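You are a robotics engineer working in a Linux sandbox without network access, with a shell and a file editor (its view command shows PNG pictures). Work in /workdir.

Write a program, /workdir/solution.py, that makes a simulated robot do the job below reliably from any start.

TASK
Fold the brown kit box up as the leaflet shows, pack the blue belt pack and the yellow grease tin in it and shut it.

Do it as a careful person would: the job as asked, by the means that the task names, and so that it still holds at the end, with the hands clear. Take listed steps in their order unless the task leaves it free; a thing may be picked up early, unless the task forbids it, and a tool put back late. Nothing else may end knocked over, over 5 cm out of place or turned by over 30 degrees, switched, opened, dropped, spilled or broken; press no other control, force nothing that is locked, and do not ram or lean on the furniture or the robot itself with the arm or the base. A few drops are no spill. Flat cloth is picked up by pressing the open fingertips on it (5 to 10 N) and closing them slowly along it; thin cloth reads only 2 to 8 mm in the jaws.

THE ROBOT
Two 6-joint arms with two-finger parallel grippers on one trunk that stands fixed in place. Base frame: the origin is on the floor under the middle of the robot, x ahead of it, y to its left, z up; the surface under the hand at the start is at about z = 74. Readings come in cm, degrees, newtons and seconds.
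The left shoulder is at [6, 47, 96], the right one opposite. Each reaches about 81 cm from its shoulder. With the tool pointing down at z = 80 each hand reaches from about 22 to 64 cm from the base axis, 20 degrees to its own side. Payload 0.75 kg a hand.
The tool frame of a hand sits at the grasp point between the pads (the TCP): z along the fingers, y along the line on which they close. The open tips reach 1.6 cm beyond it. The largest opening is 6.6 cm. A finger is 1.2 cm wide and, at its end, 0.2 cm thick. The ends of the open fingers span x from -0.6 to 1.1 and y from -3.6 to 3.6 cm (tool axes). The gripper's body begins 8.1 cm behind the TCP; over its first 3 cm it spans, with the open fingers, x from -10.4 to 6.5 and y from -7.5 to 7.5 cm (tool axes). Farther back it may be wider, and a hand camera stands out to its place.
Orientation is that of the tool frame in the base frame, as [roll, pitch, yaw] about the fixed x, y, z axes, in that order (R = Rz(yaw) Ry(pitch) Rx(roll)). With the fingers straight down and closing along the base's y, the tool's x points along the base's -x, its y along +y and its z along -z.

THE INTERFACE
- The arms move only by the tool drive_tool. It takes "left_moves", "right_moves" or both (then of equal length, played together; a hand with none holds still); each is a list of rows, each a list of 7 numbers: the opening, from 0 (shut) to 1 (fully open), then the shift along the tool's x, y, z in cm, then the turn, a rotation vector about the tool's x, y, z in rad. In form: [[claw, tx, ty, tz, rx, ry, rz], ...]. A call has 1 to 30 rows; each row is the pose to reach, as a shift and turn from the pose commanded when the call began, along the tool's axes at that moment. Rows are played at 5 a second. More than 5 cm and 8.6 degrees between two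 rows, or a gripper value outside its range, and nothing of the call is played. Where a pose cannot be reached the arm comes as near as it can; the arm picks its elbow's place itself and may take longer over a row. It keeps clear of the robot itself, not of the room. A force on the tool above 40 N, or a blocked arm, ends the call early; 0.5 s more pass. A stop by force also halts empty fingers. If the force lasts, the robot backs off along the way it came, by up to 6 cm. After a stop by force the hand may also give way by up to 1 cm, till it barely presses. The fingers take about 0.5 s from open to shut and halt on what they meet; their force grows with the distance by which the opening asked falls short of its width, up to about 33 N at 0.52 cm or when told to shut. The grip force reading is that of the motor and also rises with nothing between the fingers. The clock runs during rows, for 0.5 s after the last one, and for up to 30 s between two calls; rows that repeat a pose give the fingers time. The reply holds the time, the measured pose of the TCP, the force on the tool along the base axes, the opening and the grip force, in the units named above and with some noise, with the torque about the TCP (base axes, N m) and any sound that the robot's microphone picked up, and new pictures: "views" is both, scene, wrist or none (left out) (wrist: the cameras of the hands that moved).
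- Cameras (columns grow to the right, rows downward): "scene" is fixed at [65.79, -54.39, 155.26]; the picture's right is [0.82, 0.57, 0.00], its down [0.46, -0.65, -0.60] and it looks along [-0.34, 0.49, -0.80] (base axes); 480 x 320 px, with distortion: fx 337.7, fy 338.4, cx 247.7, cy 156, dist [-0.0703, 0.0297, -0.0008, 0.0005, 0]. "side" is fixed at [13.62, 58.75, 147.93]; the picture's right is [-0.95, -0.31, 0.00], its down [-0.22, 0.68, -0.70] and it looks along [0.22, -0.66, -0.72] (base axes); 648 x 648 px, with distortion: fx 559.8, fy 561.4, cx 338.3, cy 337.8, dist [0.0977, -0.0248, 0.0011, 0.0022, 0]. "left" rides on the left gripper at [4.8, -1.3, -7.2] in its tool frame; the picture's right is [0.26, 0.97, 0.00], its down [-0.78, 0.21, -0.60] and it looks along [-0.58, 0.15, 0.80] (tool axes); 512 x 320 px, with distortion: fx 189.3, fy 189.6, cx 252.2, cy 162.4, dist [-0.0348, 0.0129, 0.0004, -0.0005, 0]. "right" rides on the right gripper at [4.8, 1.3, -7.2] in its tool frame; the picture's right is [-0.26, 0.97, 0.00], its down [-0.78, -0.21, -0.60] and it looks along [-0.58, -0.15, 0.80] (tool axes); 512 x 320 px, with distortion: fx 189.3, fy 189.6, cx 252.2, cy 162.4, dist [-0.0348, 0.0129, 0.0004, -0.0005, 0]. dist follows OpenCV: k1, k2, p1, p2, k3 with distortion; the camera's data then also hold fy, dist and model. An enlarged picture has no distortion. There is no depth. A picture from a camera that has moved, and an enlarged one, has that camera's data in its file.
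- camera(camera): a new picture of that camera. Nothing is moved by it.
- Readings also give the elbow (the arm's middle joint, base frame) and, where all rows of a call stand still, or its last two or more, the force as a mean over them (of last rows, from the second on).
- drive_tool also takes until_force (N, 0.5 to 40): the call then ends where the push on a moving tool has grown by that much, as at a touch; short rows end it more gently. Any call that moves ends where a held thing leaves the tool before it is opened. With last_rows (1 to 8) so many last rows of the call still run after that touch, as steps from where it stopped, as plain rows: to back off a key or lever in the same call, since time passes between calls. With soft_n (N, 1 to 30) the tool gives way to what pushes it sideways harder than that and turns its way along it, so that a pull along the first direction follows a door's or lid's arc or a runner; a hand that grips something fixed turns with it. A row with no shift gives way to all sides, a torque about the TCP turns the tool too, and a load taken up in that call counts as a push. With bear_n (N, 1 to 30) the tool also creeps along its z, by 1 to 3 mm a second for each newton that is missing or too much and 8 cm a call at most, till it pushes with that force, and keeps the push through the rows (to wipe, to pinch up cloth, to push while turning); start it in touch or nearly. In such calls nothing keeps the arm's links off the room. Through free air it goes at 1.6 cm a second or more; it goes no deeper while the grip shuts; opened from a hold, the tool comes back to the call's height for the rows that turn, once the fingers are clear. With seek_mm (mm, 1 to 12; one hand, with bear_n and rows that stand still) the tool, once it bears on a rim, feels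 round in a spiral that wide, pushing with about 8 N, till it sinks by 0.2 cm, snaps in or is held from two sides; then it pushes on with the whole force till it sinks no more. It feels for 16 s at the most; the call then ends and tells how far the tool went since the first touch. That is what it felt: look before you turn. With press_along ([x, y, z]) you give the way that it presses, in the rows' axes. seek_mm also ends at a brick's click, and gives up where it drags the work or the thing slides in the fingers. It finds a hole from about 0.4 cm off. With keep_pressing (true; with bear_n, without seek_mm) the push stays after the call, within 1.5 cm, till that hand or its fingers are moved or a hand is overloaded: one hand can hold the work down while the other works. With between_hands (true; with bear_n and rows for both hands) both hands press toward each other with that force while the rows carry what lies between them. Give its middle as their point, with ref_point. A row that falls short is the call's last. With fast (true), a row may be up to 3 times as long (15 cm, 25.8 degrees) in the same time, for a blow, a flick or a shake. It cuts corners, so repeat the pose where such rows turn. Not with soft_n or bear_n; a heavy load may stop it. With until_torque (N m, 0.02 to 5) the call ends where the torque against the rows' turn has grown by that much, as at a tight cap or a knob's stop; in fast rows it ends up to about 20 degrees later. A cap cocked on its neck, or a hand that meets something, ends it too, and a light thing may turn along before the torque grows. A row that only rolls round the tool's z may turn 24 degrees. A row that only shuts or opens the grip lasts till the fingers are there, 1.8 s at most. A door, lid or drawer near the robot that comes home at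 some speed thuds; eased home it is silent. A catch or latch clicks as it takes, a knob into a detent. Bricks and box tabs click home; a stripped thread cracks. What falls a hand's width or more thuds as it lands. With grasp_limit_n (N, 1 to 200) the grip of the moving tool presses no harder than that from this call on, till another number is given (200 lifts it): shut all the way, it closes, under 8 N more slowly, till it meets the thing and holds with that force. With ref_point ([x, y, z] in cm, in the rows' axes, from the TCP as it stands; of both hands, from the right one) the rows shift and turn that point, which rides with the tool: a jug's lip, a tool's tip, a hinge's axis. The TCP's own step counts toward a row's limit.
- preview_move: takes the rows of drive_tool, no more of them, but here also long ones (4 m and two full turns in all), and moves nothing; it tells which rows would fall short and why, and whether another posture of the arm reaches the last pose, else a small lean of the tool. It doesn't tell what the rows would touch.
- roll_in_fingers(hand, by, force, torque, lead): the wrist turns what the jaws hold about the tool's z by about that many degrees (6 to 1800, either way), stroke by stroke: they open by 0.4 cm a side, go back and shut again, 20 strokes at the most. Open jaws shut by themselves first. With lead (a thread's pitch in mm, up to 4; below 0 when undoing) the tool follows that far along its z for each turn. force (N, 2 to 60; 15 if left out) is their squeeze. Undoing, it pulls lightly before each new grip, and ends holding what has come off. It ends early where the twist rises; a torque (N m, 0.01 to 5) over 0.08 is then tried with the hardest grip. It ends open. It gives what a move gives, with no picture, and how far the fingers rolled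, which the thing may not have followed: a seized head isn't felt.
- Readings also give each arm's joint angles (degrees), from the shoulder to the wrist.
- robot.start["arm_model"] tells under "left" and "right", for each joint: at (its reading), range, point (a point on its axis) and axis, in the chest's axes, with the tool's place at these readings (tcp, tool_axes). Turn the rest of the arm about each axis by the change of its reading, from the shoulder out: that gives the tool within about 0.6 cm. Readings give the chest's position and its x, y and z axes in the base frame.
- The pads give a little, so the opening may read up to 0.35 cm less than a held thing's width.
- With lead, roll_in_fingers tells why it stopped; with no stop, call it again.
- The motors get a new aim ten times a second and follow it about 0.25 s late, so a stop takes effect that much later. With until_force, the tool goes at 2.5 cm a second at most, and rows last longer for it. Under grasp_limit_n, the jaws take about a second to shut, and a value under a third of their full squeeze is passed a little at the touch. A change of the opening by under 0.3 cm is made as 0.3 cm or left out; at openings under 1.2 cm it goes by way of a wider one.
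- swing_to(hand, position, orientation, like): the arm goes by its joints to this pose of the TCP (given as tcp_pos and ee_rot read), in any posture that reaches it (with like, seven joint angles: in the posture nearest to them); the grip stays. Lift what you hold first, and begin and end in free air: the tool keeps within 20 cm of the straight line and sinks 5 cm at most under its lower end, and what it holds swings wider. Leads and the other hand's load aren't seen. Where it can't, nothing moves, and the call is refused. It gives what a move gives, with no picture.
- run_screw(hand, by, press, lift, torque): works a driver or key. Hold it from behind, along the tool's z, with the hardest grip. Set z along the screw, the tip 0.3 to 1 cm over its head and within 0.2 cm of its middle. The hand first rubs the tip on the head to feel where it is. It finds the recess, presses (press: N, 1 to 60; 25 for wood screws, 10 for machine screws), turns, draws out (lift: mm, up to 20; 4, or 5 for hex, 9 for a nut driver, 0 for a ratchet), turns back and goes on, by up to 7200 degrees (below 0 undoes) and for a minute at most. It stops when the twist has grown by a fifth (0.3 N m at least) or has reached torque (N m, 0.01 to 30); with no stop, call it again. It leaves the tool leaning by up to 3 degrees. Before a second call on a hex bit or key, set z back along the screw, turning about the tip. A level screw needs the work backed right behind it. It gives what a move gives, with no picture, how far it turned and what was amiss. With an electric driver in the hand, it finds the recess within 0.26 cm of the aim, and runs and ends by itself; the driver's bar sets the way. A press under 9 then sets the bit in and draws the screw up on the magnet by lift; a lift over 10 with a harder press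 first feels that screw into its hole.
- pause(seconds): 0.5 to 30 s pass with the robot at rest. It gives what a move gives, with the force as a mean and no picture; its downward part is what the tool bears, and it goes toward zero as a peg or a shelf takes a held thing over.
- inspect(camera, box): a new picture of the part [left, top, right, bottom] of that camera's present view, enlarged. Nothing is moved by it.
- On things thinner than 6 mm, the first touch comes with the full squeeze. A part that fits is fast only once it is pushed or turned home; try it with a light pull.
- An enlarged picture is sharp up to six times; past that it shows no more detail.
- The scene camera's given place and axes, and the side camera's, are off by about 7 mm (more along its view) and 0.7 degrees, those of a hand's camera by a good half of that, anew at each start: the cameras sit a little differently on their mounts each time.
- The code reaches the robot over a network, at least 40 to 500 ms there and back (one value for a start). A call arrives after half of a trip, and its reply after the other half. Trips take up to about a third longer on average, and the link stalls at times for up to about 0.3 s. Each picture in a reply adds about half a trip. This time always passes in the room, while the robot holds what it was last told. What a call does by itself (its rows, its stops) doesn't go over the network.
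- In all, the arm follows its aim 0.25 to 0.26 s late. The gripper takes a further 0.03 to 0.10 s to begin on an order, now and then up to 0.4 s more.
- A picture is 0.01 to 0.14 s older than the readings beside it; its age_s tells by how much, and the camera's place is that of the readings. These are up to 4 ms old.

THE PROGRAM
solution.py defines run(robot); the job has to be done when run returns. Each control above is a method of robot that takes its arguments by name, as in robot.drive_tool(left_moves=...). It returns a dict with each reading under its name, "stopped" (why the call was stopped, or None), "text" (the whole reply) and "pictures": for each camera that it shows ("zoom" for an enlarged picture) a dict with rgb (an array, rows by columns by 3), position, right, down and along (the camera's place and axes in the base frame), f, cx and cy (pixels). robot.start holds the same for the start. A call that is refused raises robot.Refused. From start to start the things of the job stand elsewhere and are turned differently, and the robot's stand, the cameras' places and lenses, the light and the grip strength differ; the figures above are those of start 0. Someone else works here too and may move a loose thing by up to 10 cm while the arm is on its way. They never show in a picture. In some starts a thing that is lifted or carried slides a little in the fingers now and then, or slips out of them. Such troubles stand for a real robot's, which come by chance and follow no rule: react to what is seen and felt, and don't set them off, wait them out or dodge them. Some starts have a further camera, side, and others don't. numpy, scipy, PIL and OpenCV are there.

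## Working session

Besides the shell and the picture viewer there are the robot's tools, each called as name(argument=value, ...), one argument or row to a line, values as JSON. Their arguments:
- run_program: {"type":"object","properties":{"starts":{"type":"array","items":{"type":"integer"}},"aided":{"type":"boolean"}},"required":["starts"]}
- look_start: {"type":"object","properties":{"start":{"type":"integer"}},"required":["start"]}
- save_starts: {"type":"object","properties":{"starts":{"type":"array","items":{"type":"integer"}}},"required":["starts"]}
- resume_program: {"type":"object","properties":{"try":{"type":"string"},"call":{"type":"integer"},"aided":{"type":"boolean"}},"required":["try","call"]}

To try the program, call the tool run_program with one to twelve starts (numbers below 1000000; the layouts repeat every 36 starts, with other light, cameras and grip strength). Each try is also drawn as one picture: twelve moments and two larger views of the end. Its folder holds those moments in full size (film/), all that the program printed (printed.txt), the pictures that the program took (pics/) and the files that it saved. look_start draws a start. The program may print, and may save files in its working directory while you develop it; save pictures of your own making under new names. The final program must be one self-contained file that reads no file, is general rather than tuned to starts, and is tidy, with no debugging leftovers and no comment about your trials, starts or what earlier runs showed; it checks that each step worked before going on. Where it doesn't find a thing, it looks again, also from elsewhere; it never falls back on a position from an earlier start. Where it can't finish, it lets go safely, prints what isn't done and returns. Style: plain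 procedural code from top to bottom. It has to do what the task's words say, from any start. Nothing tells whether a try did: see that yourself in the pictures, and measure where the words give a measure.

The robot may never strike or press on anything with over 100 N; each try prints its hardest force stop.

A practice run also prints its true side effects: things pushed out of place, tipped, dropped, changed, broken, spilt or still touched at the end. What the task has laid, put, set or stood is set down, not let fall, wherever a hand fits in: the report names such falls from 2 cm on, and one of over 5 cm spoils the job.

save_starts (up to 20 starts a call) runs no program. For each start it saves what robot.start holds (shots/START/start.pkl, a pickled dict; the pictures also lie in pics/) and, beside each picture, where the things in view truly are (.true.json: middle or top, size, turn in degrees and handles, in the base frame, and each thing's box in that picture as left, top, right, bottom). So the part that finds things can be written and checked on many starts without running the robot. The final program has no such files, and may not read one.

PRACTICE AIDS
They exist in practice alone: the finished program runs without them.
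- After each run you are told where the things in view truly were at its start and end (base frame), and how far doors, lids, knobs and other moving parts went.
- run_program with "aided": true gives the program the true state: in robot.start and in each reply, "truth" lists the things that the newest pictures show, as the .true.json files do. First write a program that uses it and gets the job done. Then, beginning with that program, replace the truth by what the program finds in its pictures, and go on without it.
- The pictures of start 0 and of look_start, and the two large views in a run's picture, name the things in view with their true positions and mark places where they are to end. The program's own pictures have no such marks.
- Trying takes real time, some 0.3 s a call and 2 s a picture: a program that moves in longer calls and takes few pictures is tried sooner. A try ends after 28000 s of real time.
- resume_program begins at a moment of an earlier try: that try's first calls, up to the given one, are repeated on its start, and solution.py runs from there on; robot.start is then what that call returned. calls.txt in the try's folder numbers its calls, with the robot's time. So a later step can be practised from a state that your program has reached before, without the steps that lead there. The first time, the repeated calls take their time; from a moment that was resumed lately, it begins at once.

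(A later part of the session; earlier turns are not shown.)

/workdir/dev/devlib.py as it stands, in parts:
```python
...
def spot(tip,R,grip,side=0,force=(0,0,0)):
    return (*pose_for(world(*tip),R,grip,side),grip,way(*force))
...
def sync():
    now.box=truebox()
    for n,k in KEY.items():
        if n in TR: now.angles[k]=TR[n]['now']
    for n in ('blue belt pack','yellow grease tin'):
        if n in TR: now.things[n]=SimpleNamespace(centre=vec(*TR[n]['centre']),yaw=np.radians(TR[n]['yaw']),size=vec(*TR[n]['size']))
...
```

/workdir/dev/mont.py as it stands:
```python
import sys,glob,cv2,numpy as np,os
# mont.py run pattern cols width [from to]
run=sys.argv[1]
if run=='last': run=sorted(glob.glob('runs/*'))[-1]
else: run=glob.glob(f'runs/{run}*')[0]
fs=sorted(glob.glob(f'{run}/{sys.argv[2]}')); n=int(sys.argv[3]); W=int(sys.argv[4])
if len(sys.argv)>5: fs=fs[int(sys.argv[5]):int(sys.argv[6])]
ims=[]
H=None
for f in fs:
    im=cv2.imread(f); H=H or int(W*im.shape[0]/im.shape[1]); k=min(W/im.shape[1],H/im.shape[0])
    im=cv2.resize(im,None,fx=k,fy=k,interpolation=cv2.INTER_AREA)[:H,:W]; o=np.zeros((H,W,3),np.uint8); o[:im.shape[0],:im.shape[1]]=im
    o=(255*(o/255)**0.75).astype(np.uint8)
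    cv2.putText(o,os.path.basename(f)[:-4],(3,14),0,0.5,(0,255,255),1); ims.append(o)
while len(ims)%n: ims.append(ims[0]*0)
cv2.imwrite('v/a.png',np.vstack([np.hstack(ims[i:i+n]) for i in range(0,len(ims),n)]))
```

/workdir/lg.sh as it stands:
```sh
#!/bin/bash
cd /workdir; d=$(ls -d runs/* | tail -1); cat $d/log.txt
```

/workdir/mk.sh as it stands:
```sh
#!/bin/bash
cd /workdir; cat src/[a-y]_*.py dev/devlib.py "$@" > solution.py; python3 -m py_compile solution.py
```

```bash
cd /workdir; cat src/d_see.py src/e_plan.py
```

```text
# ---------------------------------------------------------------- seeing the box

def project(cam, points):
    """Pixels of points that are given in the camera's axes."""
    z = np.maximum(points[..., 2], 0.5)
    x, y = points[..., 0] / z, points[..., 1] / z
    if cam.get("dist") is not None:
        k1, k2, p1, p2, k3 = cam["dist"]
        r2 = np.minimum(x * x + y * y, 4)
        k = 1 + r2 * (k1 + r2 * (k2 + r2 * k3))
        x, y = x * k + 2 * p1 * x * y + p2 * (r2 + 2 * x * x), y * k + p1 * (r2 + 2 * y * y) + 2 * p2 * x * y
    return np.stack([cam["f"] * x + cam["cx"], cam.get("fy", cam["f"]) * y + cam["cy"]], -1)


def given_pose(cam):
    return np.array(cam["position"], float), np.column_stack([cam["right"], cam["down"], cam["along"]])


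def sample(image, pixels):
    return map_coordinates(image, [pixels[..., 1], pixels[..., 0]], order=1, mode="nearest")


def make_rim():
    """Points along the cut edges of the blank: their panel, place and outward normal."""
    slot = vec(3.27, -7.25, 3.27, -6.8, 6.95, -6.8, 6.95, -7.25).reshape(4, 2)
    loops = [(name, panel.outline) for name, panel in PANELS.items()]
    loops += [("floor", slot), ("floor", (slot * (-1, 1))[::-1])]
    rim = []
    for index, (name, loop) in enumerate(loops):
        for a, b in zip(loop, np.roll(loop, -1, 0)):
            length = np.linalg.norm(b - a)
            along = (b - a) / length
            out = vec(along[1], -along[0])
            for t in np.arange(0.3, length - 0.2, 0.45):
                p = a + along * t
                beyond = tuple(map(float, p + 0.1 * out))
                joined = index < len(PANELS) and any(
                    cv2.pointPolygonTest(other.outline.astype(np.float32), beyond, False) >= 0
                    for key, other in PANELS.items() if key != name)
                tab = name == "inner" and out[1] < -0.9 and 3.3 < abs(p[0]) < 6.9
                if not joined and not (tab and not 3.7 < abs(p[0]) < 6.5):
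                    rim.append((list(PANELS).index(name), [*(p + 0.3 * tab * out), CARD / 2], [*out, 0]))
    return [np.array(column) for column in zip(*rim)]


RIM_PANEL, RIM_POINT, RIM_OUT = make_rim()


# ---------------------------------------------------------------- finding room for the hands

FINGER_BALLS = vec(0.25, 0.3, 0.4, 0.75, 0.2, 0.7, -1.8, 1.4, 0.2, 1.2, -5, 2.2).reshape(-1, 4)
BODY_BALLS = np.array([(0, y, -9.6, 2.2) for y in (-5.5, -2.7, 0, 2.7, 5.5)]
                      + [(-8.6, 0, -11.5, 3), (-4.5, 0, -12.5, 2.5), (0, 0, -13, 3.6), (0, 0, -17, 3.2)])
HOLD_FORCE = 18
PLATE = vec(17, 83.5)  # the front and the top of the plate that the arms stand on


def balls(hand, q, grip):
    """An arm as balls (x, y, z, radius); the first six are the fingers."""
    p, R, points, _ = links(hand, q)
    finger = FINGER_BALLS + (0, grip * OPENING / 2, 0, 0)
    local = np.vstack([finger, finger * (1, -1, 1, 1), [(4.8, 1.3 * SIGN[hand], -8.2, 1.8)], BODY_BALLS])
    local[:, :3] = p + local[:, :3] @ R.T
    along = np.linspace(0, 1, 7)[:, None]
    return np.vstack([local, np.column_stack([points[3] + along * (points[2] - points[3]), np.full(7, 3.3)])])


def gap_between(a, b):
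    d = a[:, None, :3] - b[None, :, :3]
    return (np.sqrt((d * d).sum(2)) - a[:, None, 3] - b[None, :, 3]).min()


def room_gap(b):
    """How far an arm's balls stay from the table, the robot's plate, the leaflet and the loose things."""
    c, r = b[:, :3], b[:, 3]
    gaps = [(c[:, 2] - r - TABLE)[6:], np.hypot(np.maximum(c[:, 0] - PLATE[0], 0),
                                                np.maximum(c[:, 2] - PLATE[1], 0)) - r]
    if now.leaflet is not None:
        local = (c - now.leaflet.foot) @ now.leaflet.axes
        outside = np.column_stack([np.abs(local[:, 0]) - 21.5, local[:, 1] - 29, local[:, 2]])
        gaps.append(np.linalg.norm(np.maximum(outside, 0), axis=1) - r - 0.5)
    for thing in now.things.values():
        local = np.abs((c - thing.centre) @ rot_z(thing.yaw)) - thing.size / 2
        gaps.append(np.linalg.norm(np.maximum(local, 0), axis=1) - r + 0.3)
    return min(g.min() for g in gaps)


def make_patches():
    """Points spread over each panel."""
    patches = {}
    for name, panel in PANELS.items():
        low, high = panel.outline.min(0), panel.outline.max(0)
        x, y = (np.linspace(a + 0.01, b - 0.01, int((b - a) / 0.8) + 2) for a, b in zip(low, high))
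        patches[name] = np.array([(u, v, CARD / 2) for u in x for v in y
                                  if cv2.pointPolygonTest(panel.outline.astype(np.float32), (u, v), True) > -0.3])
    return patches


PATCHES = make_patches()


def card_trees(bends=None):
    """The raised card with some creases changed: all of it, and the part that those creases don't move."""
    bends = bends or {}
    placed = placements({**now.angles, **bends})
    R, t = box_axes()
    trees = []
    for skip in ((), bends):
        points = np.vstack([PATCHES[name] @ A.T + b for name, (A, b) in placed.items()
                            if name not in skip and PANELS[name].parent not in skip])
        trees.append(cKDTree(np.vstack([points[points[:, 2] > 0.7], (0, 0, -99)]) @ R.T + t))
    return trees


def card_gap(b, trees, fingers=0):
    """How far an arm's balls stay from the card; with fingers=1 these may touch what is being bent."""
    return min((trees[0].query(b[6:, :3])[0] - b[6:, 3]).min(),
               (trees[fingers].query(b[:6, :3])[0] - b[:6, 3]).min() + 0.6)


def joint_cost(q):
    """How awkward a posture is: 0 when easy, infinite when out of the question."""
    if q is None:
        return np.inf
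    margin = min(np.degrees(np.minimum(q - Q_LOW, Q_HIGH - q).min()) - 7, np.degrees(q[4]) - 18, np.degrees(q[2]) - 30)
    if margin < 0:
        return np.inf
    return max(0, 1 - margin / 18) + 0.1 * max(0, abs(q[3]) - 1) + 0.05 * abs(q[5])


def stop(tip, R, grip, side=0, push=(0, 0, 0), bends=None):
    """A place for a fingertip, with the tool's axes and a force to exert, all in the box frame."""
    return SimpleNamespace(tip=np.asarray(tip, float), R=R, grip=grip, side=side, push=vec(*push), bends=bends)


def in_world(s):
    R, t = box_axes()
    return (*pose_for(t + R @ s.tip, R @ s.R, s.grip, s.side), s.grip, R @ s.push)


def tip_drop(R):
    """How far a fingertip's lowest corner lies under its middle."""
    return 0.62 * abs(R[2, 0]) + 0.1 * abs(R[2, 1]) + 0.04


def tightness(gap, enough):
    return np.inf if gap < 0 else 2 * max(0, 1 - gap / enough) ** 2


def rate(hand, stops, trees, fingers):
    """The cost of passing through stops, and the balls that the arm sweeps."""
    qs = [inverse(hand, *in_world(s)[:2]) for s in stops]
    cost = max(joint_cost(q) for q in qs)
    if not np.isfinite(cost) or np.abs(np.diff(qs + qs[-1:], axis=0)).max() > 1.5:
        return np.inf, None
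    swept = [balls(hand, q, s.grip) for q, s in zip(qs, stops)]
    gap = min(min(room_gap(b), min(card_gap(b, t, fingers) for t in states)) for b, states in zip(swept, trees))
    for q, s in zip(qs, stops):
        if np.linalg.norm(s.push) > 5:  # the robot keeps clear of itself where the arm is told to be
            swept.append(balls(hand, q + joint_torques(hand, q, way(*s.push)) / STIFFNESS, s.grip))
    return cost + tightness(gap, 2.0), np.vstack(swept)


def hold_stops(hand, places):
    """Ways in which a hand's shut fingers may press on one of these places, with the places' costs."""
    yaw, held = now.box[2], now.arm[hand].hold
    for x, y, cost in places:
        if held and (x, y) == tuple(held.tip[:2]):
            yield held, cost - 0.5
        out = world(x, y, 0) - shoulder(hand)
        for tilt, aside in [(8, 0)] + [(t, a) for t in (20, 32, 44) for a in (-45, -20, 0, 20, 45)]:
            z = leaning(tilt, np.degrees(np.arctan2(out[1], out[0]) - yaw) + aside)
            for spin in (-90, -45, 0, 45, 90):
                R = frame(z, rot_z(np.arctan2(out[1], out[0]) - yaw)[:, 1]) @ rot_z(np.radians(spin))
                yield stop((x, y, CARD + tip_drop(R)), R, 0), cost + tilt / 120


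def choose(ways, places):
    """The best pair of a way to work (cost, stops) for one hand and a place to hold for the other."""
    cache = {}

    def trees_of(s):
        key = tuple((s.bends or {}).items())
        if key not in cache:
            cache[key] = card_trees(s.bends)
        return cache[key]

    best = SimpleNamespace(cost=np.inf)
    for hand in HANDS:
        works = []
        for cost, stops in ways:
            keys = [s for s in stops if s.bends is not None]
            more, swept = rate(hand, keys, [[trees_of(s)] for s in keys], 1)
            if cost + more < best.cost:
                works.append((cost + more, stops, swept))
        if not works:
            continue
        works = sorted(works, key=lambda w: w[0])[:30]
        holds = []
        for s, cost in hold_stops(OTHER[hand], places):
            more, swept = rate(OTHER[hand], [s], [list(cache.values())], 0)
            if np.isfinite(more):
                holds.append((cost + more, s, swept))
        holds.sort(key=lambda h: h[0])
        for cost, stops, swept in works:
            for more, s, held in holds:
                if cost + more >= best.cost:
                    break
                gap = gap_between(swept, held)
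                total = cost + more + tightness(gap - 1.5, 3.0)
                if total < best.cost:
                    best = SimpleNamespace(cost=total, hand=hand, stops=stops, hold=s, gap=gap)
    return best


def rest_joints(hand, x=32, y=34, z=97):
    return inverse(hand, vec(x, -y * SIGN[hand], z), frame(-UP, vec(0, 1, 0)))


def path_gap(hand, path, trees):
    """How close a path comes to anything, the other arm included."""
    other = now.arm[OTHER[hand]]
    beside = balls(OTHER[hand], other.q, other.grip)
    gap = np.inf
    for row in path:
        b = balls(hand, row.q, row.grip)
        gap = min(gap, gap_between(b, beside) - 1, room_gap(b), card_gap(b, trees), b[:6, 2].min() - TABLE - 1)
    return gap


def ways_out(hand, q, grip):
    """Short paths from a posture up into free air."""
    p, R = forward(hand, q)
    start = step(q, grip)
    for height in (0, 4, 8, 12, 17):
        for direction in (UP, -R[:, 2]) if height else (UP,):
            try:
                path = [start] + line(hand, [(p + direction * height, R, grip)], 2.0, start)
            except Trouble:
                continue
            if min(np.minimum(row.q - Q_LOW, Q_HIGH - row.q).min() for row in path) > 0.02:
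                yield path


def route(hand, q, grip):
    """A path to a posture that keeps clear of everything, as far as its two ends allow."""
    arm = now.arm[hand]
    trees = card_trees()
    ends = []
    for q_end, grip_end in ((arm.q, arm.grip), (q, grip)):
        paths = list(ways_out(hand, q_end, grip_end))
        allowed = min(1.0, path_gap(hand, paths[0], trees)) - 0.15 if paths else 0
        ends.append([(path, max(0, allowed - path_gap(hand, path, trees))) for path in paths]
                    or [([step(q_end, grip_end)], 0)])
    vias = [None] + [rest_joints(hand, *place) for place in ((34, 22, 97), (32, 34, 97), (30, 40, 106))]
    options = sorted(((len(a) + len(b) + 40 * (ca + cb) + 12 * i, i, m, n) for m, (a, ca) in enumerate(ends[0])
                      for n, (b, cb) in enumerate(ends[1]) for i in range(len(vias))))
    best = np.inf, None
    for cost, i, m, n in options:
        if cost >= best[0]:
            break
        up, down = ends[0][m][0], ends[1][n][0][::-1]
        across = glide(hand, vias[i], grip, up[-1]) if i else []
        across += glide(hand, down[0].q, grip, (across or up)[-1])
        cost += 40 * max(0, 1.5 - path_gap(hand, up[-1:] + across[::2] + across[-1:], trees))
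        if cost < best[0]:
            best = cost, up[1:] + across + down[1:]
    return best[1]


def travel(hand, q, grip, **options):
    """Move through free air to a posture and check that the arm got there."""
    done = play({hand: route(hand, q, grip)}, **options)
    if not done or np.linalg.norm(forward(hand, true_joints(hand))[0] - forward(hand, q)[0]) > 2:
        raise Trouble("the %s arm was held up on its way" % hand)


def approach(hand, s, above=1.5, **options):
    p, R, grip, _ = in_world(s)
    q = inverse(hand, p + UP * above, R)
    if q is None:
        raise Trouble("the %s hand can't reach" % hand)
    travel(hand, q, grip, **options)


def follow(hand, stops, pace=0.8, **options):
    """Work along stops that are given in the box frame."""
    if not play({hand: line(hand, [in_world(s) for s in stops], pace)}, **options):
        raise Trouble("the %s hand was stopped: %s" % (hand, now.reading["stopped"]))


def bearing(hand, push=(0, 0, 0)):
    """Rows for the holding hand to bear down, and to push sideways as well."""
    arm = now.arm[hand]
    return line(hand, [(*forward(hand, arm.q), arm.grip, way(*push) - HOLD_FORCE * UP)])


def let_go(hand):
    """Ease off, and lift the fingers from what they pressed on."""
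    arm = now.arm[hand]
    if arm.hold:
        p, R = forward(hand, true_joints(hand))
        arm.hold = None
        play({hand: line(hand, [(p + UP * 0.1, R, arm.grip), (p + UP * 1.6, R, arm.grip)])}, rest=0)


def retire(hand):
    let_go(hand)
    if np.abs(now.arm[hand].q - rest_joints(hand)).max() > 0.01:
        travel(hand, rest_joints(hand), 1, rest=0)


def set_up(ways, places):
    """Choose how to do a piece of work, and have the other hand hold the card down for it."""
    plan = choose(list(ways), places)
    if not np.isfinite(plan.cost):
        raise Trouble("there is no room for both hands")
    holder = OTHER[plan.hand]
    if now.arm[holder].hold is not plan.hold:
        let_go(holder)
        retire(plan.hand)
        approach(holder, plan.hold)
        follow(holder, [plan.hold], 0.5, rest=0)
        play({holder: bearing(holder)})
        now.arm[holder].hold = plan.hold
    return plan
```

```bash
cd /workdir; cat src/g_fold.py dev/devlib.py dev/e15.py
```

```text
# ---------------------------------------------------------------- folding

PRISE_FORCE = 12


def along_edge(out, skew, flip, lean):
    """Axes for a hand whose fingers close across an edge: tilted along it by skew, and outward by lean."""
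    skew, lean = np.radians([skew, lean])
    down = -np.sin(lean) * out - np.cos(lean) * UP
    return frame(np.cos(skew) * down + np.sin(skew) * cross(UP, out), flip * (np.sin(lean) * UP - np.cos(lean) * out))


def spoke(out, angle):
    return out * np.cos(np.radians(angle)) + UP * np.sin(np.radians(angle))


def width_of(name):
    panel = PANELS[name]
    return ((panel.outline - panel.pivot[:2]) @ panel.out[:2]).max()


def attitudes(name, shifts, leans):
    """Places along a crease and attitudes of the hand: a cost, the place, the axes and the outer finger."""
    panel = PANELS[name]
    for shift in shifts:
        for skew in (0, 12, -12, 24, -24, 36, -36, 48, -48):
            for lean in leans:
                for flip in (1, -1):
                    R = along_edge(panel.out, skew, flip, lean)
                    root = panel.pivot * (1, 1, 0) + shift * panel.axis + UP * tip_drop(R)
                    yield abs(skew) / 120 + abs(lean - leans[0]) / 40 + abs(shift) / 15, root, R, -flip


def prise_ways(name, shifts):
    out, width = PANELS[name].out, width_of(name)
    for cost, root, R, side in attitudes(name, shifts, (7, 14)):
        yield cost, [stop(root + out * (width + 0.8), R, 1, side, -2.5 * UP, {name: 0}),
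                     stop(root + width * spoke(out, 20), R, 1, side, -PRISE_FORCE * out, {name: 20}),
                     stop(root + width * spoke(out, 60), R, 1, side, bends={name: 60})]


def prise_once(hand, name, first, top):
    """Press a fingertip against a flat panel's cut edge and lift it by friction; tell how high it got."""
    out, width, R, side = PANELS[name].out, width_of(name), first.R, first.side
    holder = OTHER[hand]
    approach(hand, first)
    follow(hand, [first, stop(first.tip - 0.8 * out, R, 1, side, -6 * out - 2 * UP)], 0.5)
    root = in_box(tip_at(hand, side)) - width * out
    reached, last = 0, root + (width + 0.8) * out + 1.5 * UP
    for angles in ([0], [4, 8, 12, 16], range(21, 37, 5), range(42, top + 1, 6)):
        stops = [stop(root + width * spoke(out, a), R, 1, side,
                      -PRISE_FORCE * spoke(out, 0.9 * a) + (min(a / 4, 3.5) - (a == 0)) * spoke(out, a + 90))
                 for a in angles]
        counter = 0.5 * PRISE_FORCE * out * np.cos(np.radians(angles[-1]))
        if not play({hand: line(hand, [in_world(s) for s in stops], 0.6), holder: bearing(holder, counter)}, rest=0):
            raise Trouble("a hand was stopped: " + now.reading["stopped"])
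        arm = in_box(tip_at(hand, side)) - root
        log('   prise',angles[-1],arm,np.hypot(arm @ out, arm[2])-width); ang()
        if np.hypot(arm @ out, arm[2]) < width - 1:
            last = root + (width + 0.8) * out + UP * (arm[2] + 1.5)
            break
        reached = np.degrees(np.arctan2(arm[2], arm @ out))
        last = root + (width + 1.2) * spoke(out, max(reached - 12, 14))
    here = in_box(tip_at(hand, side))
    play({hand: line(hand, [in_world(stop(p, R, 1, side)) for p in (here + 0.3 * (last - here), last)]),
          holder: bearing(holder)}, rest=0)
    return reached


def prise(name, shifts, places, top=54):
    plan = set_up(prise_ways(name, shifts), places); told(plan); sync()
    for _ in range(4):
        if prise_once(plan.hand, name, plan.stops[0], top) > top - 14:
            sync()
            return
        sync()
    raise Trouble("a panel can't be lifted")


def crease_ways(name, shifts):
    """Get a finger under a lifted panel, turn it right over and press the crease."""
    out, width = PANELS[name].out, width_of(name)
    for cost, root, R, side in attitudes(name, shifts, (10, 0, 22)):
        stops = [stop(root + out * (width + 0.9) + UP * 0.35, R, 1, side, bends={})]
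        for angle in range(20, 91, 14):
            stops.append(stop(root + width * spoke(out, angle) - UP * 1.4, R, 1, side, -3 * out,
                              {name: angle} if angle == 90 else None))
        for angle in range(105, 181, 15):
            stops.append(stop(root + (width - 1.6) * spoke(out, angle) + UP * 0.6 * np.sin(np.radians(angle - 90)),
                              R, 1, side, (3 if angle < 180 else 5) * spoke(out, angle + 90),
                              {name: angle} if angle % 45 == 0 else None))
        stops.append(stop(root + width * spoke(out, 150) + UP * 1.0, R, 1, side))
        stops.append(stop(root + width * spoke(out, 125) + UP * 2.5, R, 1, side, bends={name: 90}))
        yield cost, stops


def ear_ways(name):
    """One finger sweeps the ear round its crease; then both squeeze it against the side."""
    _, s, end = name
    out, crease = vec(s, 0, 0), vec(9.15 * s, 7.32 * end, 0)
    for skew in (0, 12, 24, 36):
        for lean in (0, -12):
            for flip in (1, -1):
                R = along_edge(out, -skew * s * end, flip, lean)
                low = crease + UP * (2.4 + tip_drop(R))
                stops = []
                for angle, radius in ((-38, 4.2), (0, 3.4), (30, 3.4), (60, 3.4), (90, 3.6), (115, 3.8), (135, 3.8)):
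                    a = np.radians(angle)
                    stops.append(stop(low + radius * vec(-s * np.sin(a), end * np.cos(a), 0), R, 1, flip,
                                      bends={name: max(angle, 0)} if angle in (-38, 60, 115) else None))
                middle = low + vec(-0.2 * s, -3.2 * end, 0)
                touch = {name: 180, ("side", s): 90}
                stops += [stop(middle, R, 0.7), stop(middle, R, 0.4), stop(middle, R, 0.15), stop(middle, R, 0.09, bends=touch),
                          stop(middle, R, 0.09), stop(middle, R, 0.4), stop(middle + UP * 4.2, R, 0.4, bends=touch)]
                yield skew / 120 - lean / 40, stops


FLOOR_PLACES = [(x, y) for x in (-6, -4, -2, 0, 2, 4, 6) for y in (-6, -3, 0, 3, 6)]


import pickle, time
np.set_printoptions(precision=2, suppress=True, linewidth=200)
LOG=[]
def log(*a):
    with open('log.txt','a') as f: print(*a,file=f)
TR={}
KEY={'left side':('side',-1),'right side':('side',1),'left front ear':('ear',-1,-1),'right front ear':('ear',1,-1),'left back ear':('ear',-1,1),'right back ear':('ear',1,1),'front wall':'front','wall top':'top','inner wall':'inner','back wall':'back','lid':'lid','left lid wing':('wing',-1),'right lid wing':('wing',1),'lid flap':'flap'}
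SH={'left side':'LS','right side':'RS','left front ear':'LF','right front ear':'RF','left back ear':'LB','right back ear':'RB','front wall':'FW','wall top':'WT','inner wall':'IW','back wall':'BW','lid':'LID','left lid wing':'LW','right lid wing':'RW','lid flap':'FL'}
def upd(r=None):
    r=r or now.reading
    for t in r.get('truth',[]): TR[t['name'].replace('brown kit box ','')]=t
    return [t['name'].replace('brown kit box ','') for t in r.get('truth',[])]
def ang(tag=''):
    names=upd()
    if not names: return
    b=TR['brown kit box']
    log('  T',tag,b['centre'],b['yaw'],b['tilt'],' '.join(f"{s}={TR[n]['now']:.0f}"+('' if n in names else '?') for n,s in SH.items() if n in TR and abs(TR[n]['now'])>0.6))
def truebox():
    upd(); b=TR['brown kit box']; c=vec(*b['centre'][:2]); yaw=np.radians(b['yaw'])
    num=0;den=0
    pl=placements({KEY[n]:TR[n]['now'] if n in TR else 0 for n in KEY})
    for n in ('left side','right side','front wall','back wall','lid','inner wall'):
        if n in upd():
            R,t=pl[KEY[n]]; m=rot_z(yaw)@(R@PANELS[KEY[n]].pivot+t); d=vec(*TR[n]['pivot'][:2])-c
            num+=m[0]*d[1]-m[1]*d[0]; den+=m[:2]@m[:2]
    return vec(*c,yaw+(num/den if den>150 else 0))
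def show(tag,hand,side=0):
    r=now.reading; arm=now.arm[hand]; p,R=forward(hand,arm.q); want=p+R@(TIP+vec(0,side*r[hand+'_gripper_width']/2,0))
    log(tag,hand[0],'want',in_box(want),'is',in_box(tip_at(hand,side)),'dq',np.degrees(true_joints(hand)-arm.q).round(1),'F',np.round(vec(*r.get(hand+'_mean force',r[hand+'_force']))@box_axes()[0]),'w',r[hand+'_gripper_width'],r['stopped'] or '')
def zoom(cam,P,rad):
    c=now.fixed[cam]; p,R=given_pose(c); u=project(c,(P-p)@R); w=c['f']*rad/np.linalg.norm(P-p)
    H,W=c['rgb'].shape[:2]; a=W/H
    return now.robot.inspect(camera=cam,box=[int(v) for v in (max(0,u[0]-w*a),max(0,u[1]-w),min(W,u[0]+w*a),min(H,u[1]+w))])
def begin(robot):
    now.robot=robot; now.reading=robot.start
    now.fixed={k:v for k,v in robot.start.get('pictures',{}).items() if k in('scene','side')}
    now.arm={h:SimpleNamespace(offset=np.zeros(6),grip=1.0,hold=None) for h in HANDS}
    now.angles={n:0.0 for n in PANELS}
    for h in HANDS: take_over(h)
OFF={25:{'left':[0.9,0.37,-0.49,-3.18,0.51,3.35],'right':[0.58,-0.19,0.13,0.29,-1.25,1.31]},8:{'left':[-1.32,-0.23,-0.34,3.13,1.46,-1.07],'right':[-0.34,-0.45,0.73,1.23,-1.01,-3.72]}}
def cheat(s):
    for h in HANDS:
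        now.arm[h].offset=np.radians(OFF[s][h]); now.arm[h].q=true_joints(h)
_play=play
def play(paths,**kw):
    ok=_play(paths,**kw); r=now.reading
    for h in paths:
        a=now.arm[h]; q=read_joints(h)
        LOG.append(dict(h=h,t=r['time'],cmd=inverse(h,*a.commanded,q),q=q,F=r[h+'_force'],T=r[h+'_ft_torque'],mean=r.get(h+'_mean force'),drift=a.drift.copy(),push=a.push.copy(),want=a.q-a.offset))
    if not ok: log('STOPPED',r['stopped'],r['text'][:300])
    return ok
def dump(): pickle.dump(LOG,open('data.pkl','wb'))
def spot(tip,R,grip,side=0,force=(0,0,0)):
    return (*pose_for(world(*tip),R,grip,side),grip,way(*force))
def BR(z,y): return frame(way(*z),way(*y))
def rotY(deg): return turn(way(0,np.radians(deg),0))
def rotX(deg): return turn(way(np.radians(deg),0,0))
def goto(h,st,up=6):
    a=now.arm[h]; p,R=forward(h,a.q); path=[]
    if p[2]<TABLE+up+1: path=line(h,[(p+UP*(TABLE+up+1.6-p[2]),R,a.grip)],1.5)
    q=inverse(h,vec(st[0][0],st[0][1],max(st[0][2],TABLE+up+1.6)),st[1])
    if q is None: raise Trouble('no ik')
    path+=glide(h,q,st[2],start=path[-1] if path else None)
    path+=line(h,[st],1.0,start=path[-1]); 
    log('goto',h,np.degrees(path[-1].q).round())
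    return play({h:path})
def home(*hs):
    for h in hs:
        goto(h,(vec(30,-38*SIGN[h],100),frame(-UP,vec(0,1,0)),1))
def mv(h,*st,pace=1.0,tag=None,side=0,**kw):
    ok=play({h:line(h,st,pace)},**kw)
    if tag is not None: show(tag,h,side); ang()
    return ok
def best(h,p,R):
    c=[]
    for k in (0,np.pi):
        Rk=R@rot_z(k); q=inverse(h,p,Rk)
        if q is not None: c.append((abs(q[5]),Rk))
    return min(c,key=lambda t:t[0])[1]
def hold(h,x,y,f=15):
    R=best(h,world(x,y,1),frame(leaning(10,60*SIGN[h]),way(0,1,0)))
    goto(h,spot((x,y,1.5),R,1)); mv(h,spot((x,y,.4),R,1,force=(0,0,-f)),tag='hold')
def prise(h,hinge,out,L,beta,skew,N,Ft,angles,follow=0.0,z0=0.5,chunk=1):
    """hinge point (x,y), out dir, lever L"""
    c=vec(*hinge,0); o=vec(*out,0); b=np.radians(beta); al=cross(UP,o); ax=cross(o,UP)
    n=np.sin(b)*UP-np.cos(b)*o; z=-np.sin(b)*o-np.cos(b)*UP
    z=np.cos(np.radians(skew))*z+np.sin(np.radians(skew))*al
    e=c+o*L
    R=best(h,world(*e),BR(z,n)); s=-np.sign(R[:,1]@way(*n))
    z0=0.1+0.65*abs(np.sin(np.radians(skew)))
    log('prise',e,beta,skew,N)
    goto(h,spot(e+o*.6+UP*(z0+1),R,1,s))
    mv(h,spot(e+o*.6+UP*z0,R,1,s,(0,0,-2)),tag='down',side=s,pace=.5)
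    mv(h,spot(e+UP*z0,R,1,s,-N*o-2*UP),tag='in',side=s,pace=.5)
    st=[]
    for i,a in enumerate(angles):
        r=np.radians(a); d=o*np.cos(r)+UP*np.sin(r); t=cross(ax,d)
        Ra=turn(way(*ax)*r*follow)@R
        st.append(spot(c+L*d+UP*z0,Ra,1,s,-N*d+t*Ft*min(1,a/15)))
        if len(st)>=chunk or i==len(angles)-1:
            mv(h,*st,tag=a,side=s,rest=0,pace=.5); st=[]
    return R,s
def sync():
    now.box=truebox()
    for n,k in KEY.items():
        if n in TR: now.angles[k]=TR[n]['now']
    for n in ('blue belt pack','yellow grease tin'):
        if n in TR: now.things[n]=SimpleNamespace(centre=vec(*TR[n]['centre']),yaw=np.radians(TR[n]['yaw']),size=vec(*TR[n]['size']))
def told(plan):
    log('plan',plan.hand,'cost',round(plan.cost,2),'gap',round(plan.gap,1),'first',plan.stops[0].tip,'z',plan.stops[0].R[:,2],'x',plan.stops[0].R[:,0],'hold',plan.hold.tip,plan.hold.R[:,2])
def doit(plan,chunk=2,pics=(),pace=.6):
    h=plan.hand; told(plan); sync()
    approach(h,plan.stops[0],above=0.1)
    for i in range(0,len(plan.stops),chunk):
        follow(h,plan.stops[i:i+chunk],pace,rest=0); s=plan.stops[min(i+chunk,len(plan.stops))-1]
        upd(); log(' ',i,'want',s.tip,'off',in_box(tip_at(h,s.side))-s.tip,'w',now.reading[h+'_gripper_width'],now.reading.get('sound',''),angs())
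        if i in pics: zoom('scene',world(0,0,3),16)
    sync(); ang('done')
def angs():
    return ' '.join(f"{s}={TR[n]['now']:.0f}" for n,s in SH.items() if n in TR and abs(TR[n]['now'])>0.9)
def run(robot):
    begin(robot); cheat(25); now.things={}; sync(); log(now.box)
    now.leaflet=SimpleNamespace(foot=vec(63,0,74),axes=np.column_stack([vec(0,-1,0),vec(.34,0,.94),vec(-.94,0,.34)]))
    try: exp()
    finally: dump()
def tipzoom(h,side,w=45):
    c=now.robot.start['pictures'][h] if 'pictures' in now.robot.start and h in now.robot.start['pictures'] else None
    u=(252+side*0+ (85 if side>0 else -75)+(-0 if h=='left' else 0),0)
    pos=vec(4.81,1.3*SIGN[h],-7.22); sg=-SIGN[h]
    A=np.column_stack([[0.2565*sg,0.9666,0],[-0.7753,0.2059*sg,-0.5971],[-0.5772,0.153*sg,0.8022]])
    u=project(c,(TIP+vec(0,side*3.3,0)-pos)@A)
    return now.robot.inspect(camera=h,box=[int(u[0]-w),int(u[1]-w*.625),int(u[0]+w),int(u[1]+w*.625)])
def exp():
    for s in (1,-1):
        n=('side',s)
        prise(n,(0,-3,3),[(x,y,abs(y)/6) for x,y in FLOOR_PLACES if abs(y)<4])
        doit(set_up(crease_ways(n,(0,-3,3,-5,5)),[(x,y,0) for x,y in FLOOR_PLACES]),pics=(10,))
    for e in (-1,1):
      for s in (1,-1):
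        doit(set_up(ear_ways(('ear',s,e)),[(x,y,0) for x,y in FLOOR_PLACES]),pics=(8,) if s==1 else ())
    for k in HANDS: retire(k)
    zoom('scene',world(0,0,3),16)
```

```bash
cd /workdir; python3 - <<'E'
import re
s=open('dev/devlib.py').read()
i=s.index('def spot(tip'); j=s.index('def sync():')
s=s[:i]+s[j:]
open('dev/devlib.py','w').write(s)
E
./mk.sh dev/e15.py
```

```text
(no output)
```

run_program(
  starts=[25],
  aided=true,
)

```text
start 25: the program ran to its end; ended at 221 s after 106 calls; force stops 0; side effects: none; picture: runs/019_start25/film.png
truly, at the start (base frame, cm): brown kit box middle [39.1, 0.1, 74.1], turned 5.0 degrees; blue belt pack middle [40.2, -23.3, 75.0], turned -13.0 degrees; brown kit box inside top [39.1, 0.2, 74.3], turned 5.0 degrees; yellow grease tin middle [42.7, -32.7, 75.0], turned 32.0 degrees; brown kit box back wall middle [38.2, 10.3, 74.1], turned to -0.0 degrees (shut 90.0, open 0.0); brown kit box left side middle [27.4, -1.0, 74.1], turned to 0.0 degrees (shut 90.0, open 0.0); brown kit box left back ear middle [26.4, 9.2, 74.1], turned to 0.0 degrees (shut 90.0, open 0.0); brown kit box front wall middle [40.1, -10.2, 74.1], turned to -0.0 degrees (shut 90.0, open 0.0); brown kit box lid middle [37.3, 20.1, 74.1], turned to 0.0 degrees (shut 90.0, open 0.0); brown kit box right side middle [50.9, 1.2, 74.1], turned to 0.0 degrees (shut 90.0, open 0.0); brown kit box right back ear middle [49.9, 11.4, 74.1], turned to 0.0 degrees (shut 90.0, open 0.0); brown kit box left front ear middle [28.3, -11.2, 74.1], turned to -0.0 degrees (shut 90.0, open 0.0); brown kit box left lid wing middle [26.5, 19.4, 74.1], turned to 0.0 degrees (shut 90.0, open 0.0); brown kit box wall top middle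 [40.4, -13.2, 74.1], turned to -0.0 degrees (shut 90.0, open 0.0); brown kit box inner wall middle [40.6, -16.1, 74.1], turned to -0.0 degrees (shut 90.0, open 0.0); brown kit box right lid wing middle [47.9, 21.4, 74.1], turned to 0.0 degrees (shut 90.0, open 0.0)
truly, at the end (base frame, cm): brown kit box middle [43.9, -2.4, 74.2], turned 5.0 degrees; blue belt pack middle [40.5, -24.6, 75.0], turned -2.0 degrees; brown kit box inside top [43.9, -2.2, 74.3], turned 5.0 degrees; yellow grease tin middle [42.7, -32.7, 75.0], turned 32.0 degrees; brown kit box lid flap middle [41.5, 27.0, 74.2], turned to 0.0 degrees (shut 90.0, open 0.0); brown kit box left lid wing middle [31.5, 17.1, 74.2], turned to 0.2 degrees (shut 90.0, open 0.0); brown kit box left front ear middle [33.9, -13.5, 76.1], turned to -5.2 degrees (shut 90.0, open 0.0); brown kit box lid middle [42.2, 17.6, 74.2], turned to 0.0 degrees (shut 90.0, open 0.0); brown kit box inner wall middle [45.3, -18.6, 74.2], turned to 0.3 degrees (shut 90.0, open 0.0); brown kit box wall top middle [45.0, -15.7, 74.2], turned to 0.3 degrees (shut 90.0, open 0.0); brown kit box front wall middle [44.8, -12.7, 74.2], turned to 0.2 degrees (shut 90.0, open 0.0); brown kit box left back ear middle [32.1, 6.9, 76.1], turned to -5.6 degrees (shut 90.0, open 0.0); brown kit box right lid wing middle [52.9, 18.9, 74.2], turned to 0.0 degrees (shut 90.0, open 0.0); brown kit box back wall middle [43.0, 7.9, 74.2], turned to -0.0 degrees (shut 90.0, open 0.0); brown kit box left side middle [33.2, -3.3, 76.3], turned to 53.4 degrees (shut 90.0, open 0.0); brown kit box right front ear middle [51.6, -8.8, 77.5], turned to 95.6 degrees (shut 90.0, open 0.0)
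truly, parts that move: brown kit box back wall turns from 90 (shut) to 0 (open) degrees: -0 at the start, -0.6 to 0.3 on the way, -0 at the end; brown kit box left side turns from 90 (shut) to 0 (open) degrees: 0 at the start, 0 to 143.6 on the way, 53.4 at the end; brown kit box left back ear turns from 90 (shut) to 0 (open) degrees: 0 at the start, -17.3 to 1.8 on the way, -5.6 at the end; brown kit box front wall turns from 90 (shut) to 0 (open) degrees: -0 at the start, -0.1 to 0.5 on the way, 0.2 at the end; brown kit box lid turns from 90 (shut) to 0 (open) degrees: 0 at the start, -0.2 to 0 on the way, 0 at the end; brown kit box right side turns from 90 (shut) to 0 (open) degrees: 0 at the start, 0 to 136.9 on the way, 73.3 at the end; brown kit box right back ear turns from 90 (shut) to 0 (open) degrees: 0 at the start, -15.5 to 172 on the way, 91.6 at the end; brown kit box left front ear turns from 90 (shut) to 0 (open) degrees: -0 at the start, -17.3 to 1.2 on the way, -5.2 at the end
```

```bash
cd /workdir; ./lg.sh | cut -c1-200
```

```text
[39.1   0.1   0.09]
plan left cost 1.47 gap 6.7 first [15.3   3.    0.41] z [-0.1  -0.59 -0.8 ] x [-0.07  0.81 -0.58] hold [-6.    0.    0.38] [ 0.34  0.06 -0.94]
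   prise 0 [ 5.24  0.13 -0.  ] -0.11200266223655042
  T  [39.1, 0.1, 74.1] 6.0 0 
   prise 16 [5.03 0.38 1.16] -0.18503111127204352
  T  [39.0, 0.2, 74.1] 6.0 0 RS=13
   prise 36 [4.32 0.84 2.47] -0.37290300092674844
  T  [38.8, 0.4, 74.1] 7.0 0 RS=28
   prise 54 [3.41 0.82 3.78] -0.25872843478455376
  T  [38.8, 0.4, 74.1] 7.0 0 RS=45
plan left cost 0.86 gap 4.3 first [15.4   5.    0.77] z [-0.14 -0.59 -0.8 ] x [-0.1   0.81 -0.58] hold [-6.    0.    0.38] [ 0.34  0.06 -0.94]
  0 want [14.18  5.    0.85] off [-0.31 -0.31 -0.06] w 6.59  RS=20
  2 want [12.73  5.    2.99] off [-0.09 -0.12 -0.27] w 6.59  RS=45
  4 want [10.44  5.    4.21] off [ 0.04 -0.01 -0.15] w 6.59  RS=73
  6 want [8.18 5.   4.19] off [0.23 0.16 0.1 ] w 6.59  RS=102
  8 want [6.5  5.   3.49] off [0.54 0.12 0.31] w 6.59  RS=124
  10 want [5.53 5.   1.97] off [ 1.22 -0.05  0.98] w 6.59  RS=137 RF=-4 RB=-4
  12 want [4.52 5.   4.09] off [0.73 0.14 0.43] w 6.59  RS=135 RF=-3 RB=-3
  14 want [6.08 5.   7.3 ] off [-0.11 -0.14  0.08] w 6.59  RS=75 RF=-1 RB=-1
  T done [38.7, 0.5, 74.1] 8.0 0 RS=75 RF=-1 RB=-1
plan right cost 0.9 gap 4.6 first [-15.3   -3.     0.05] z [ 0.12 -0.   -0.99] x [ 0. -1.  0.] hold [6.   0.   0.46] [ 0.07 -0.33 -0.94]
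   prise 0 [-5.33  0.06  0.02] -0.018166591103256913
  T  [38.7, 0.5, 74.1] 9.0 0 RS=75 RF=-1 RB=-1
   prise 16 [-5.21  0.08  1.18] -0.0036574898085630636
  T  [38.7, 0.5, 74.1] 9.0 0 LS=13 RS=75 RF=-1 RB=-1
   prise 36 [-1.61 -1.17  3.28] -1.7017954834245832
  T  [38.7, 0.5, 74.1] 9.0 0 LS=7 RS=75 RF=-1 RB=-1
   prise 0 [-5.31  0.01  0.03] -0.03755013768933324
  T  [38.8, 0.5, 74.1] 9.0 0 LS=6 RS=75 RF=-1 RB=-1
   prise 16 [-5.02  0.15  1.44] -0.12549533288839143
  T  [38.8, 0.6, 74.1] 9.0 0 LS=22 RS=75 RF=-1 RB=-1
   prise 36 [-3.92  0.17  3.21] -0.28571070475359495
  T  [38.8, 0.6, 74.1] 9.0 0 LS=45 RS=75 RF=-1 RB=-1
   prise 54 [-2.59  0.04  4.18] -0.4376743058518455
  T  [38.8, 0.6, 74.1] 9.0 0 LS=64 RS=75 RF=-1 RB=-1
plan right cost 0.83 gap 4.3 first [-15.4   -5.     0.41] z [ 0.17 -0.   -0.98] x [-0. -1.  0.] hold [6.   6.   0.38] [-0.06 -0.34 -0.94]
  0 want [-14.18  -5.     0.49] off [0.6  0.02 0.2 ] w 6.59  LS=30 RS=75 RF=-1 RB=-1
  2 want [-12.73  -5.     2.63] off [ 0.19  0.05 -0.08] w 6.59  LS=44 RS=75 RF=-1 RB=-1
  4 want [-10.44  -5.     3.85] off [-0.24  0.11 -0.02] w 6.59  LS=69 RS=75 RF=-1 RB=-1
  6 want [-8.18 -5.    3.83] off [-0.11  0.23  0.14] w 6.59  LS=101 RS=75 RF=-1 RB=-1
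  8 want [-6.5  -5.    3.13] off [-0.19  0.27  0.17] w 6.59  LS=126 RS=75 RF=-1 RB=-1
  10 want [-5.53 -5.    1.61] off [-0.28  0.29  0.89] w 6.59  LS=143 RS=75 LF=-16 RF=-1 LB=-16 RB=-1
  12 want [-4.52 -5.    3.73] off [-0.61  0.49 -0.03] w 6.59  LS=138 RS=75 LF=-14 RF=-1 LB=-14 RB=-1
  14 want [-6.08 -5.    6.94] off [ 0.09  0.03 -0.  ] w 6.59  LS=78 RS=75 LF=-14 RF=-1 LB=-14 RB=-1
  T done [38.9, 0.5, 74.1] 9.0 0 LS=78 RS=75 LF=-14 RF=-1 LB=-14 RB=-1
plan right cost 1.21 gap 4.9 first [ 11.74 -10.63   2.71] z [ 0.19  0.41 -0.89] x [-0.08  0.91  0.4 ] hold [6.   6.   0.38] [-0.06 -0.34 -0.94]
  0 want [  9.15 -10.72   2.71] off [0.97 0.06 1.26] w 6.56  LS=78 RS=88 LF=-14 RF=11 LB=-14 RB=-5
  2 want [ 6.21 -9.02  2.71] off [ 0.45 -0.23  0.25] w 6.59  LS=78 RS=89 LF=-14 RF=65 LB=-14 RB=-9
  4 want [ 5.71 -5.71  2.71] off [ 0.17 -0.23  0.08] w 6.59  LS=78 RS=73 LF=-14 RF=114 LB=-14 RB=-1
  6 want [ 8.95 -4.12  2.71] off [ 0.36 -0.23  0.25] w 4.61  LS=78 RS=69 LF=-14 RF=139 LB=-14 RB=-1
  8 want [ 8.95 -4.12  2.71] off [ 0.28 -0.18  0.2 ] w 0.99  LS=77 RS=90 LF=-14 RF=172 LB=-14 RB=-11
  10 want [ 8.95 -4.12  2.71] off [ 0.15 -0.16  0.15] w 0.86  LS=77 RS=92 LF=-14 RF=172 LB=-14 RB=-16
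  12 want [ 8.95 -4.12  6.91] off [ 0.11  0.08 -0.05] w 2.66  LS=77 RS=72 LF=-14 RF=101 LB=-14 RB=-1
  T done [38.9, 0.5, 74.1] 9.0 0 LS=77 RS=72 LF=-14 RF=101 LB=-14 RB=-1
plan right cost -0.36 gap 8.1 first [-11.74 -10.63   2.44] z [ 0. -0. -1.] x [ 0. -1.  0.] hold [6.   6.   0.38] [-0.06 -0.34 -0.94]
  0 want [ -9.15 -10.72   2.44] off [-0.2   0.14 -0.04] w 6.59  LS=102 RS=72 LF=1 RF=97 LB=-14 RB=-1
  2 want [-6.21 -9.02  2.44] off [-0.85 -0.36 -0.2 ] w 6.46  LS=136 RS=72 RF=97 LB=-14 RB=-1
  4 want [-5.71 -5.71  2.44] off [-0.37 -0.25  0.03] w 6.53  LS=142 RS=72 LF=-16 RF=97 LB=-17 RB=-1
  6 want [-8.95 -4.12  2.44] off [-0.08 -0.03  0.05] w 4.64  LS=134 RS=72 LF=-9 RF=97 LB=-13 RB=-1
  8 want [-8.95 -4.12  2.44] off [0.02 0.07 0.06] w 0.99  LS=108 RS=72 LF=-9 RF=97 LB=-13 RB=-1
  10 want [-8.95 -4.12  2.44] off [0.1  0.15 0.06] w 0.67  LS=108 RS=72 LF=-9 RF=97 LB=-13 RB=-1
  12 want [-8.95 -4.12  6.64] off [ 0.01  0.08 -0.04] w 2.66  LS=79 RS=72 LF=-9 RF=97 LB=-13 RB=-1
  T done [39.2, 0.7, 74.1] 10.0 0 LS=79 RS=72 LF=-9 RF=97 LB=-13 RB=-1
plan left cost 0.57 gap 6.0 first [11.74 10.63  2.69] z [-0.   -0.41 -0.91] x [ 0.    0.91 -0.41] hold [-6.   -6.    0.41] [ 0.1   0.1  -0.99]
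  0 want [ 9.15 10.72  2.69] off [0.43 0.1  0.14] w 6.56  LS=79 RS=92 LF=-9 RF=97 LB=-13 RB=12
  2 want [6.21 9.02 2.69] off [0.52 0.33 0.02] w 6.56  LS=79 RS=92 LF=-9 RF=97 LB=-13 RB=66
  4 want [5.71 5.71 2.69] off [ 0.13  0.23 -0.04] w 6.59  LS=79 RS=73 LF=-9 RF=97 LB=-13 RB=120
  6 want [8.95 4.12 2.69] off [0.1  0.04 0.13] w 4.58  LS=79 RS=66 LF=-9 RF=97 LB=-13 RB=141
  8 want [8.95 4.12 2.69] off [ 0.09 -0.03  0.24] w 0.8  LS=79 RS=87 LF=-9 RF=97 LB=-13 RB=172
  10 want [8.95 4.12 2.69] off [ 0.01 -0.02  0.21] w 0.74  LS=79 RS=89 LF=-9 RF=97 LB=-13 RB=172
  12 want [8.95 4.12 6.89] off [ 0.03 -0.09 -0.03] w 2.62  LS=79 RS=73 LF=-9 RF=97 LB=-13 RB=96
  T done [39.2, 0.7, 74.1] 10.0 0 LS=79 RS=73 LF=-9 RF=97 LB=-13 RB=96
plan left cost 1.65 gap 4.7 first [-11.74  10.63   2.46] z [-0.21  0.   -0.98] x [-0. -1.  0.] hold [ 0.   -6.    0.42] [ 0.03  0.53 -0.85]
  0 want [-9.15 10.72  2.46] off [-2.74  0.06 -0.02] w 6.4  LS=35 RS=73 LF=-3 RF=96 LB=-3 RB=92
  2 want [-6.21  9.02  2.46] off [-2.17  1.28 -0.49] w 6.37  LS=27 RS=73 LF=-2 RF=96 LB=-2 RB=92
  4 want [-5.71  5.71  2.46] off [-1.72  1.78 -0.77] w 6.43  LS=16 RS=73 LF=-1 RF=96 LB=-1 RB=92
  6 want [-8.95  4.12  2.46] off [-1.46  1.85 -0.95] w 4.45  LS=7 RS=73 RF=96 LB=2 RB=92
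  8 want [-8.95  4.12  2.46] off [-0.43  1.29 -0.69] w 0.83  LS=15 RS=73 LF=-1 RF=96 LB=-1 RB=92
  10 want [-8.95  4.12  2.46] off [-0.42  1.18 -0.66] w 0.51  LS=16 RS=73 LF=-1 RF=96 LB=-1 RB=92
  12 want [-8.95  4.12  6.66] off [ 0.49  0.18 -0.02] w 2.59  LS=54 RS=73 LF=-5 RF=96 LB=-6 RB=92
  T done [44.0, -2.6, 74.1] 5.0 0 LS=54 RS=73 LF=-5 RF=96 LB=-6 RB=92
```

View /workdir/runs/019_start25/film.png

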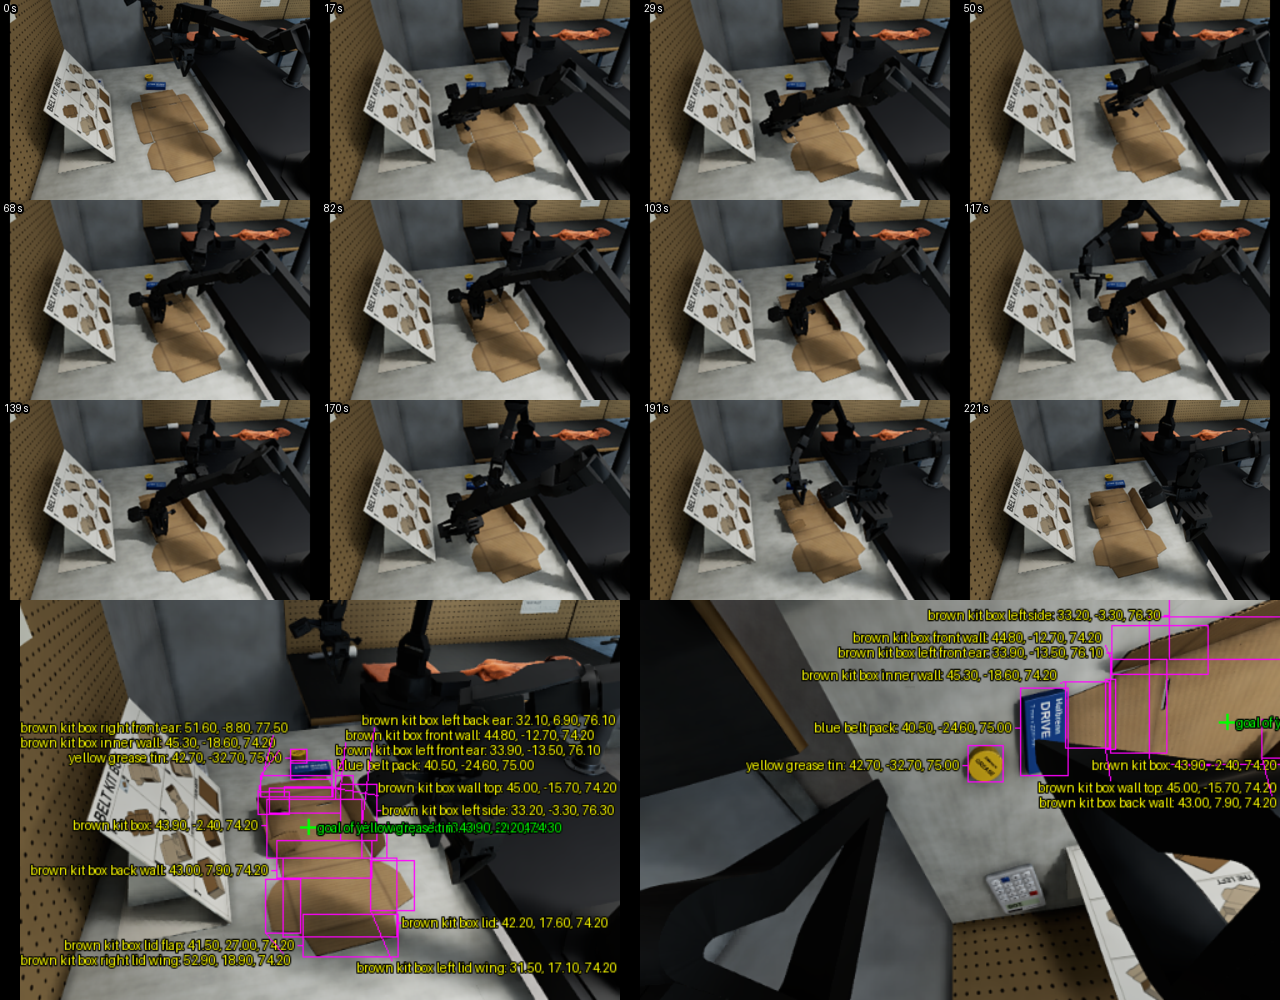

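```bash
cd /workdir; tail -5 runs/019_start25/calls.txt | cut -c1-200; ls runs/019_start25/pics | head -30; python3 dev/mont.py last 'pics/*zoom.png' 3 430
```

```text
102 211.0 s drive_tool
103 215.2 s drive_tool
104 217.2 s drive_tool
105 220.8 s drive_tool
106 220.8 s inspect
000_left.json
000_left.png
000_right.json
000_right.png
000_scene.json
000_scene.png
000_side.json
000_side.png
027_zoom.json
027_zoom.png
070_zoom.json
070_zoom.png
083_zoom.json
083_zoom.png
111_zoom.json
111_zoom.png
134_zoom.json
134_zoom.png
```

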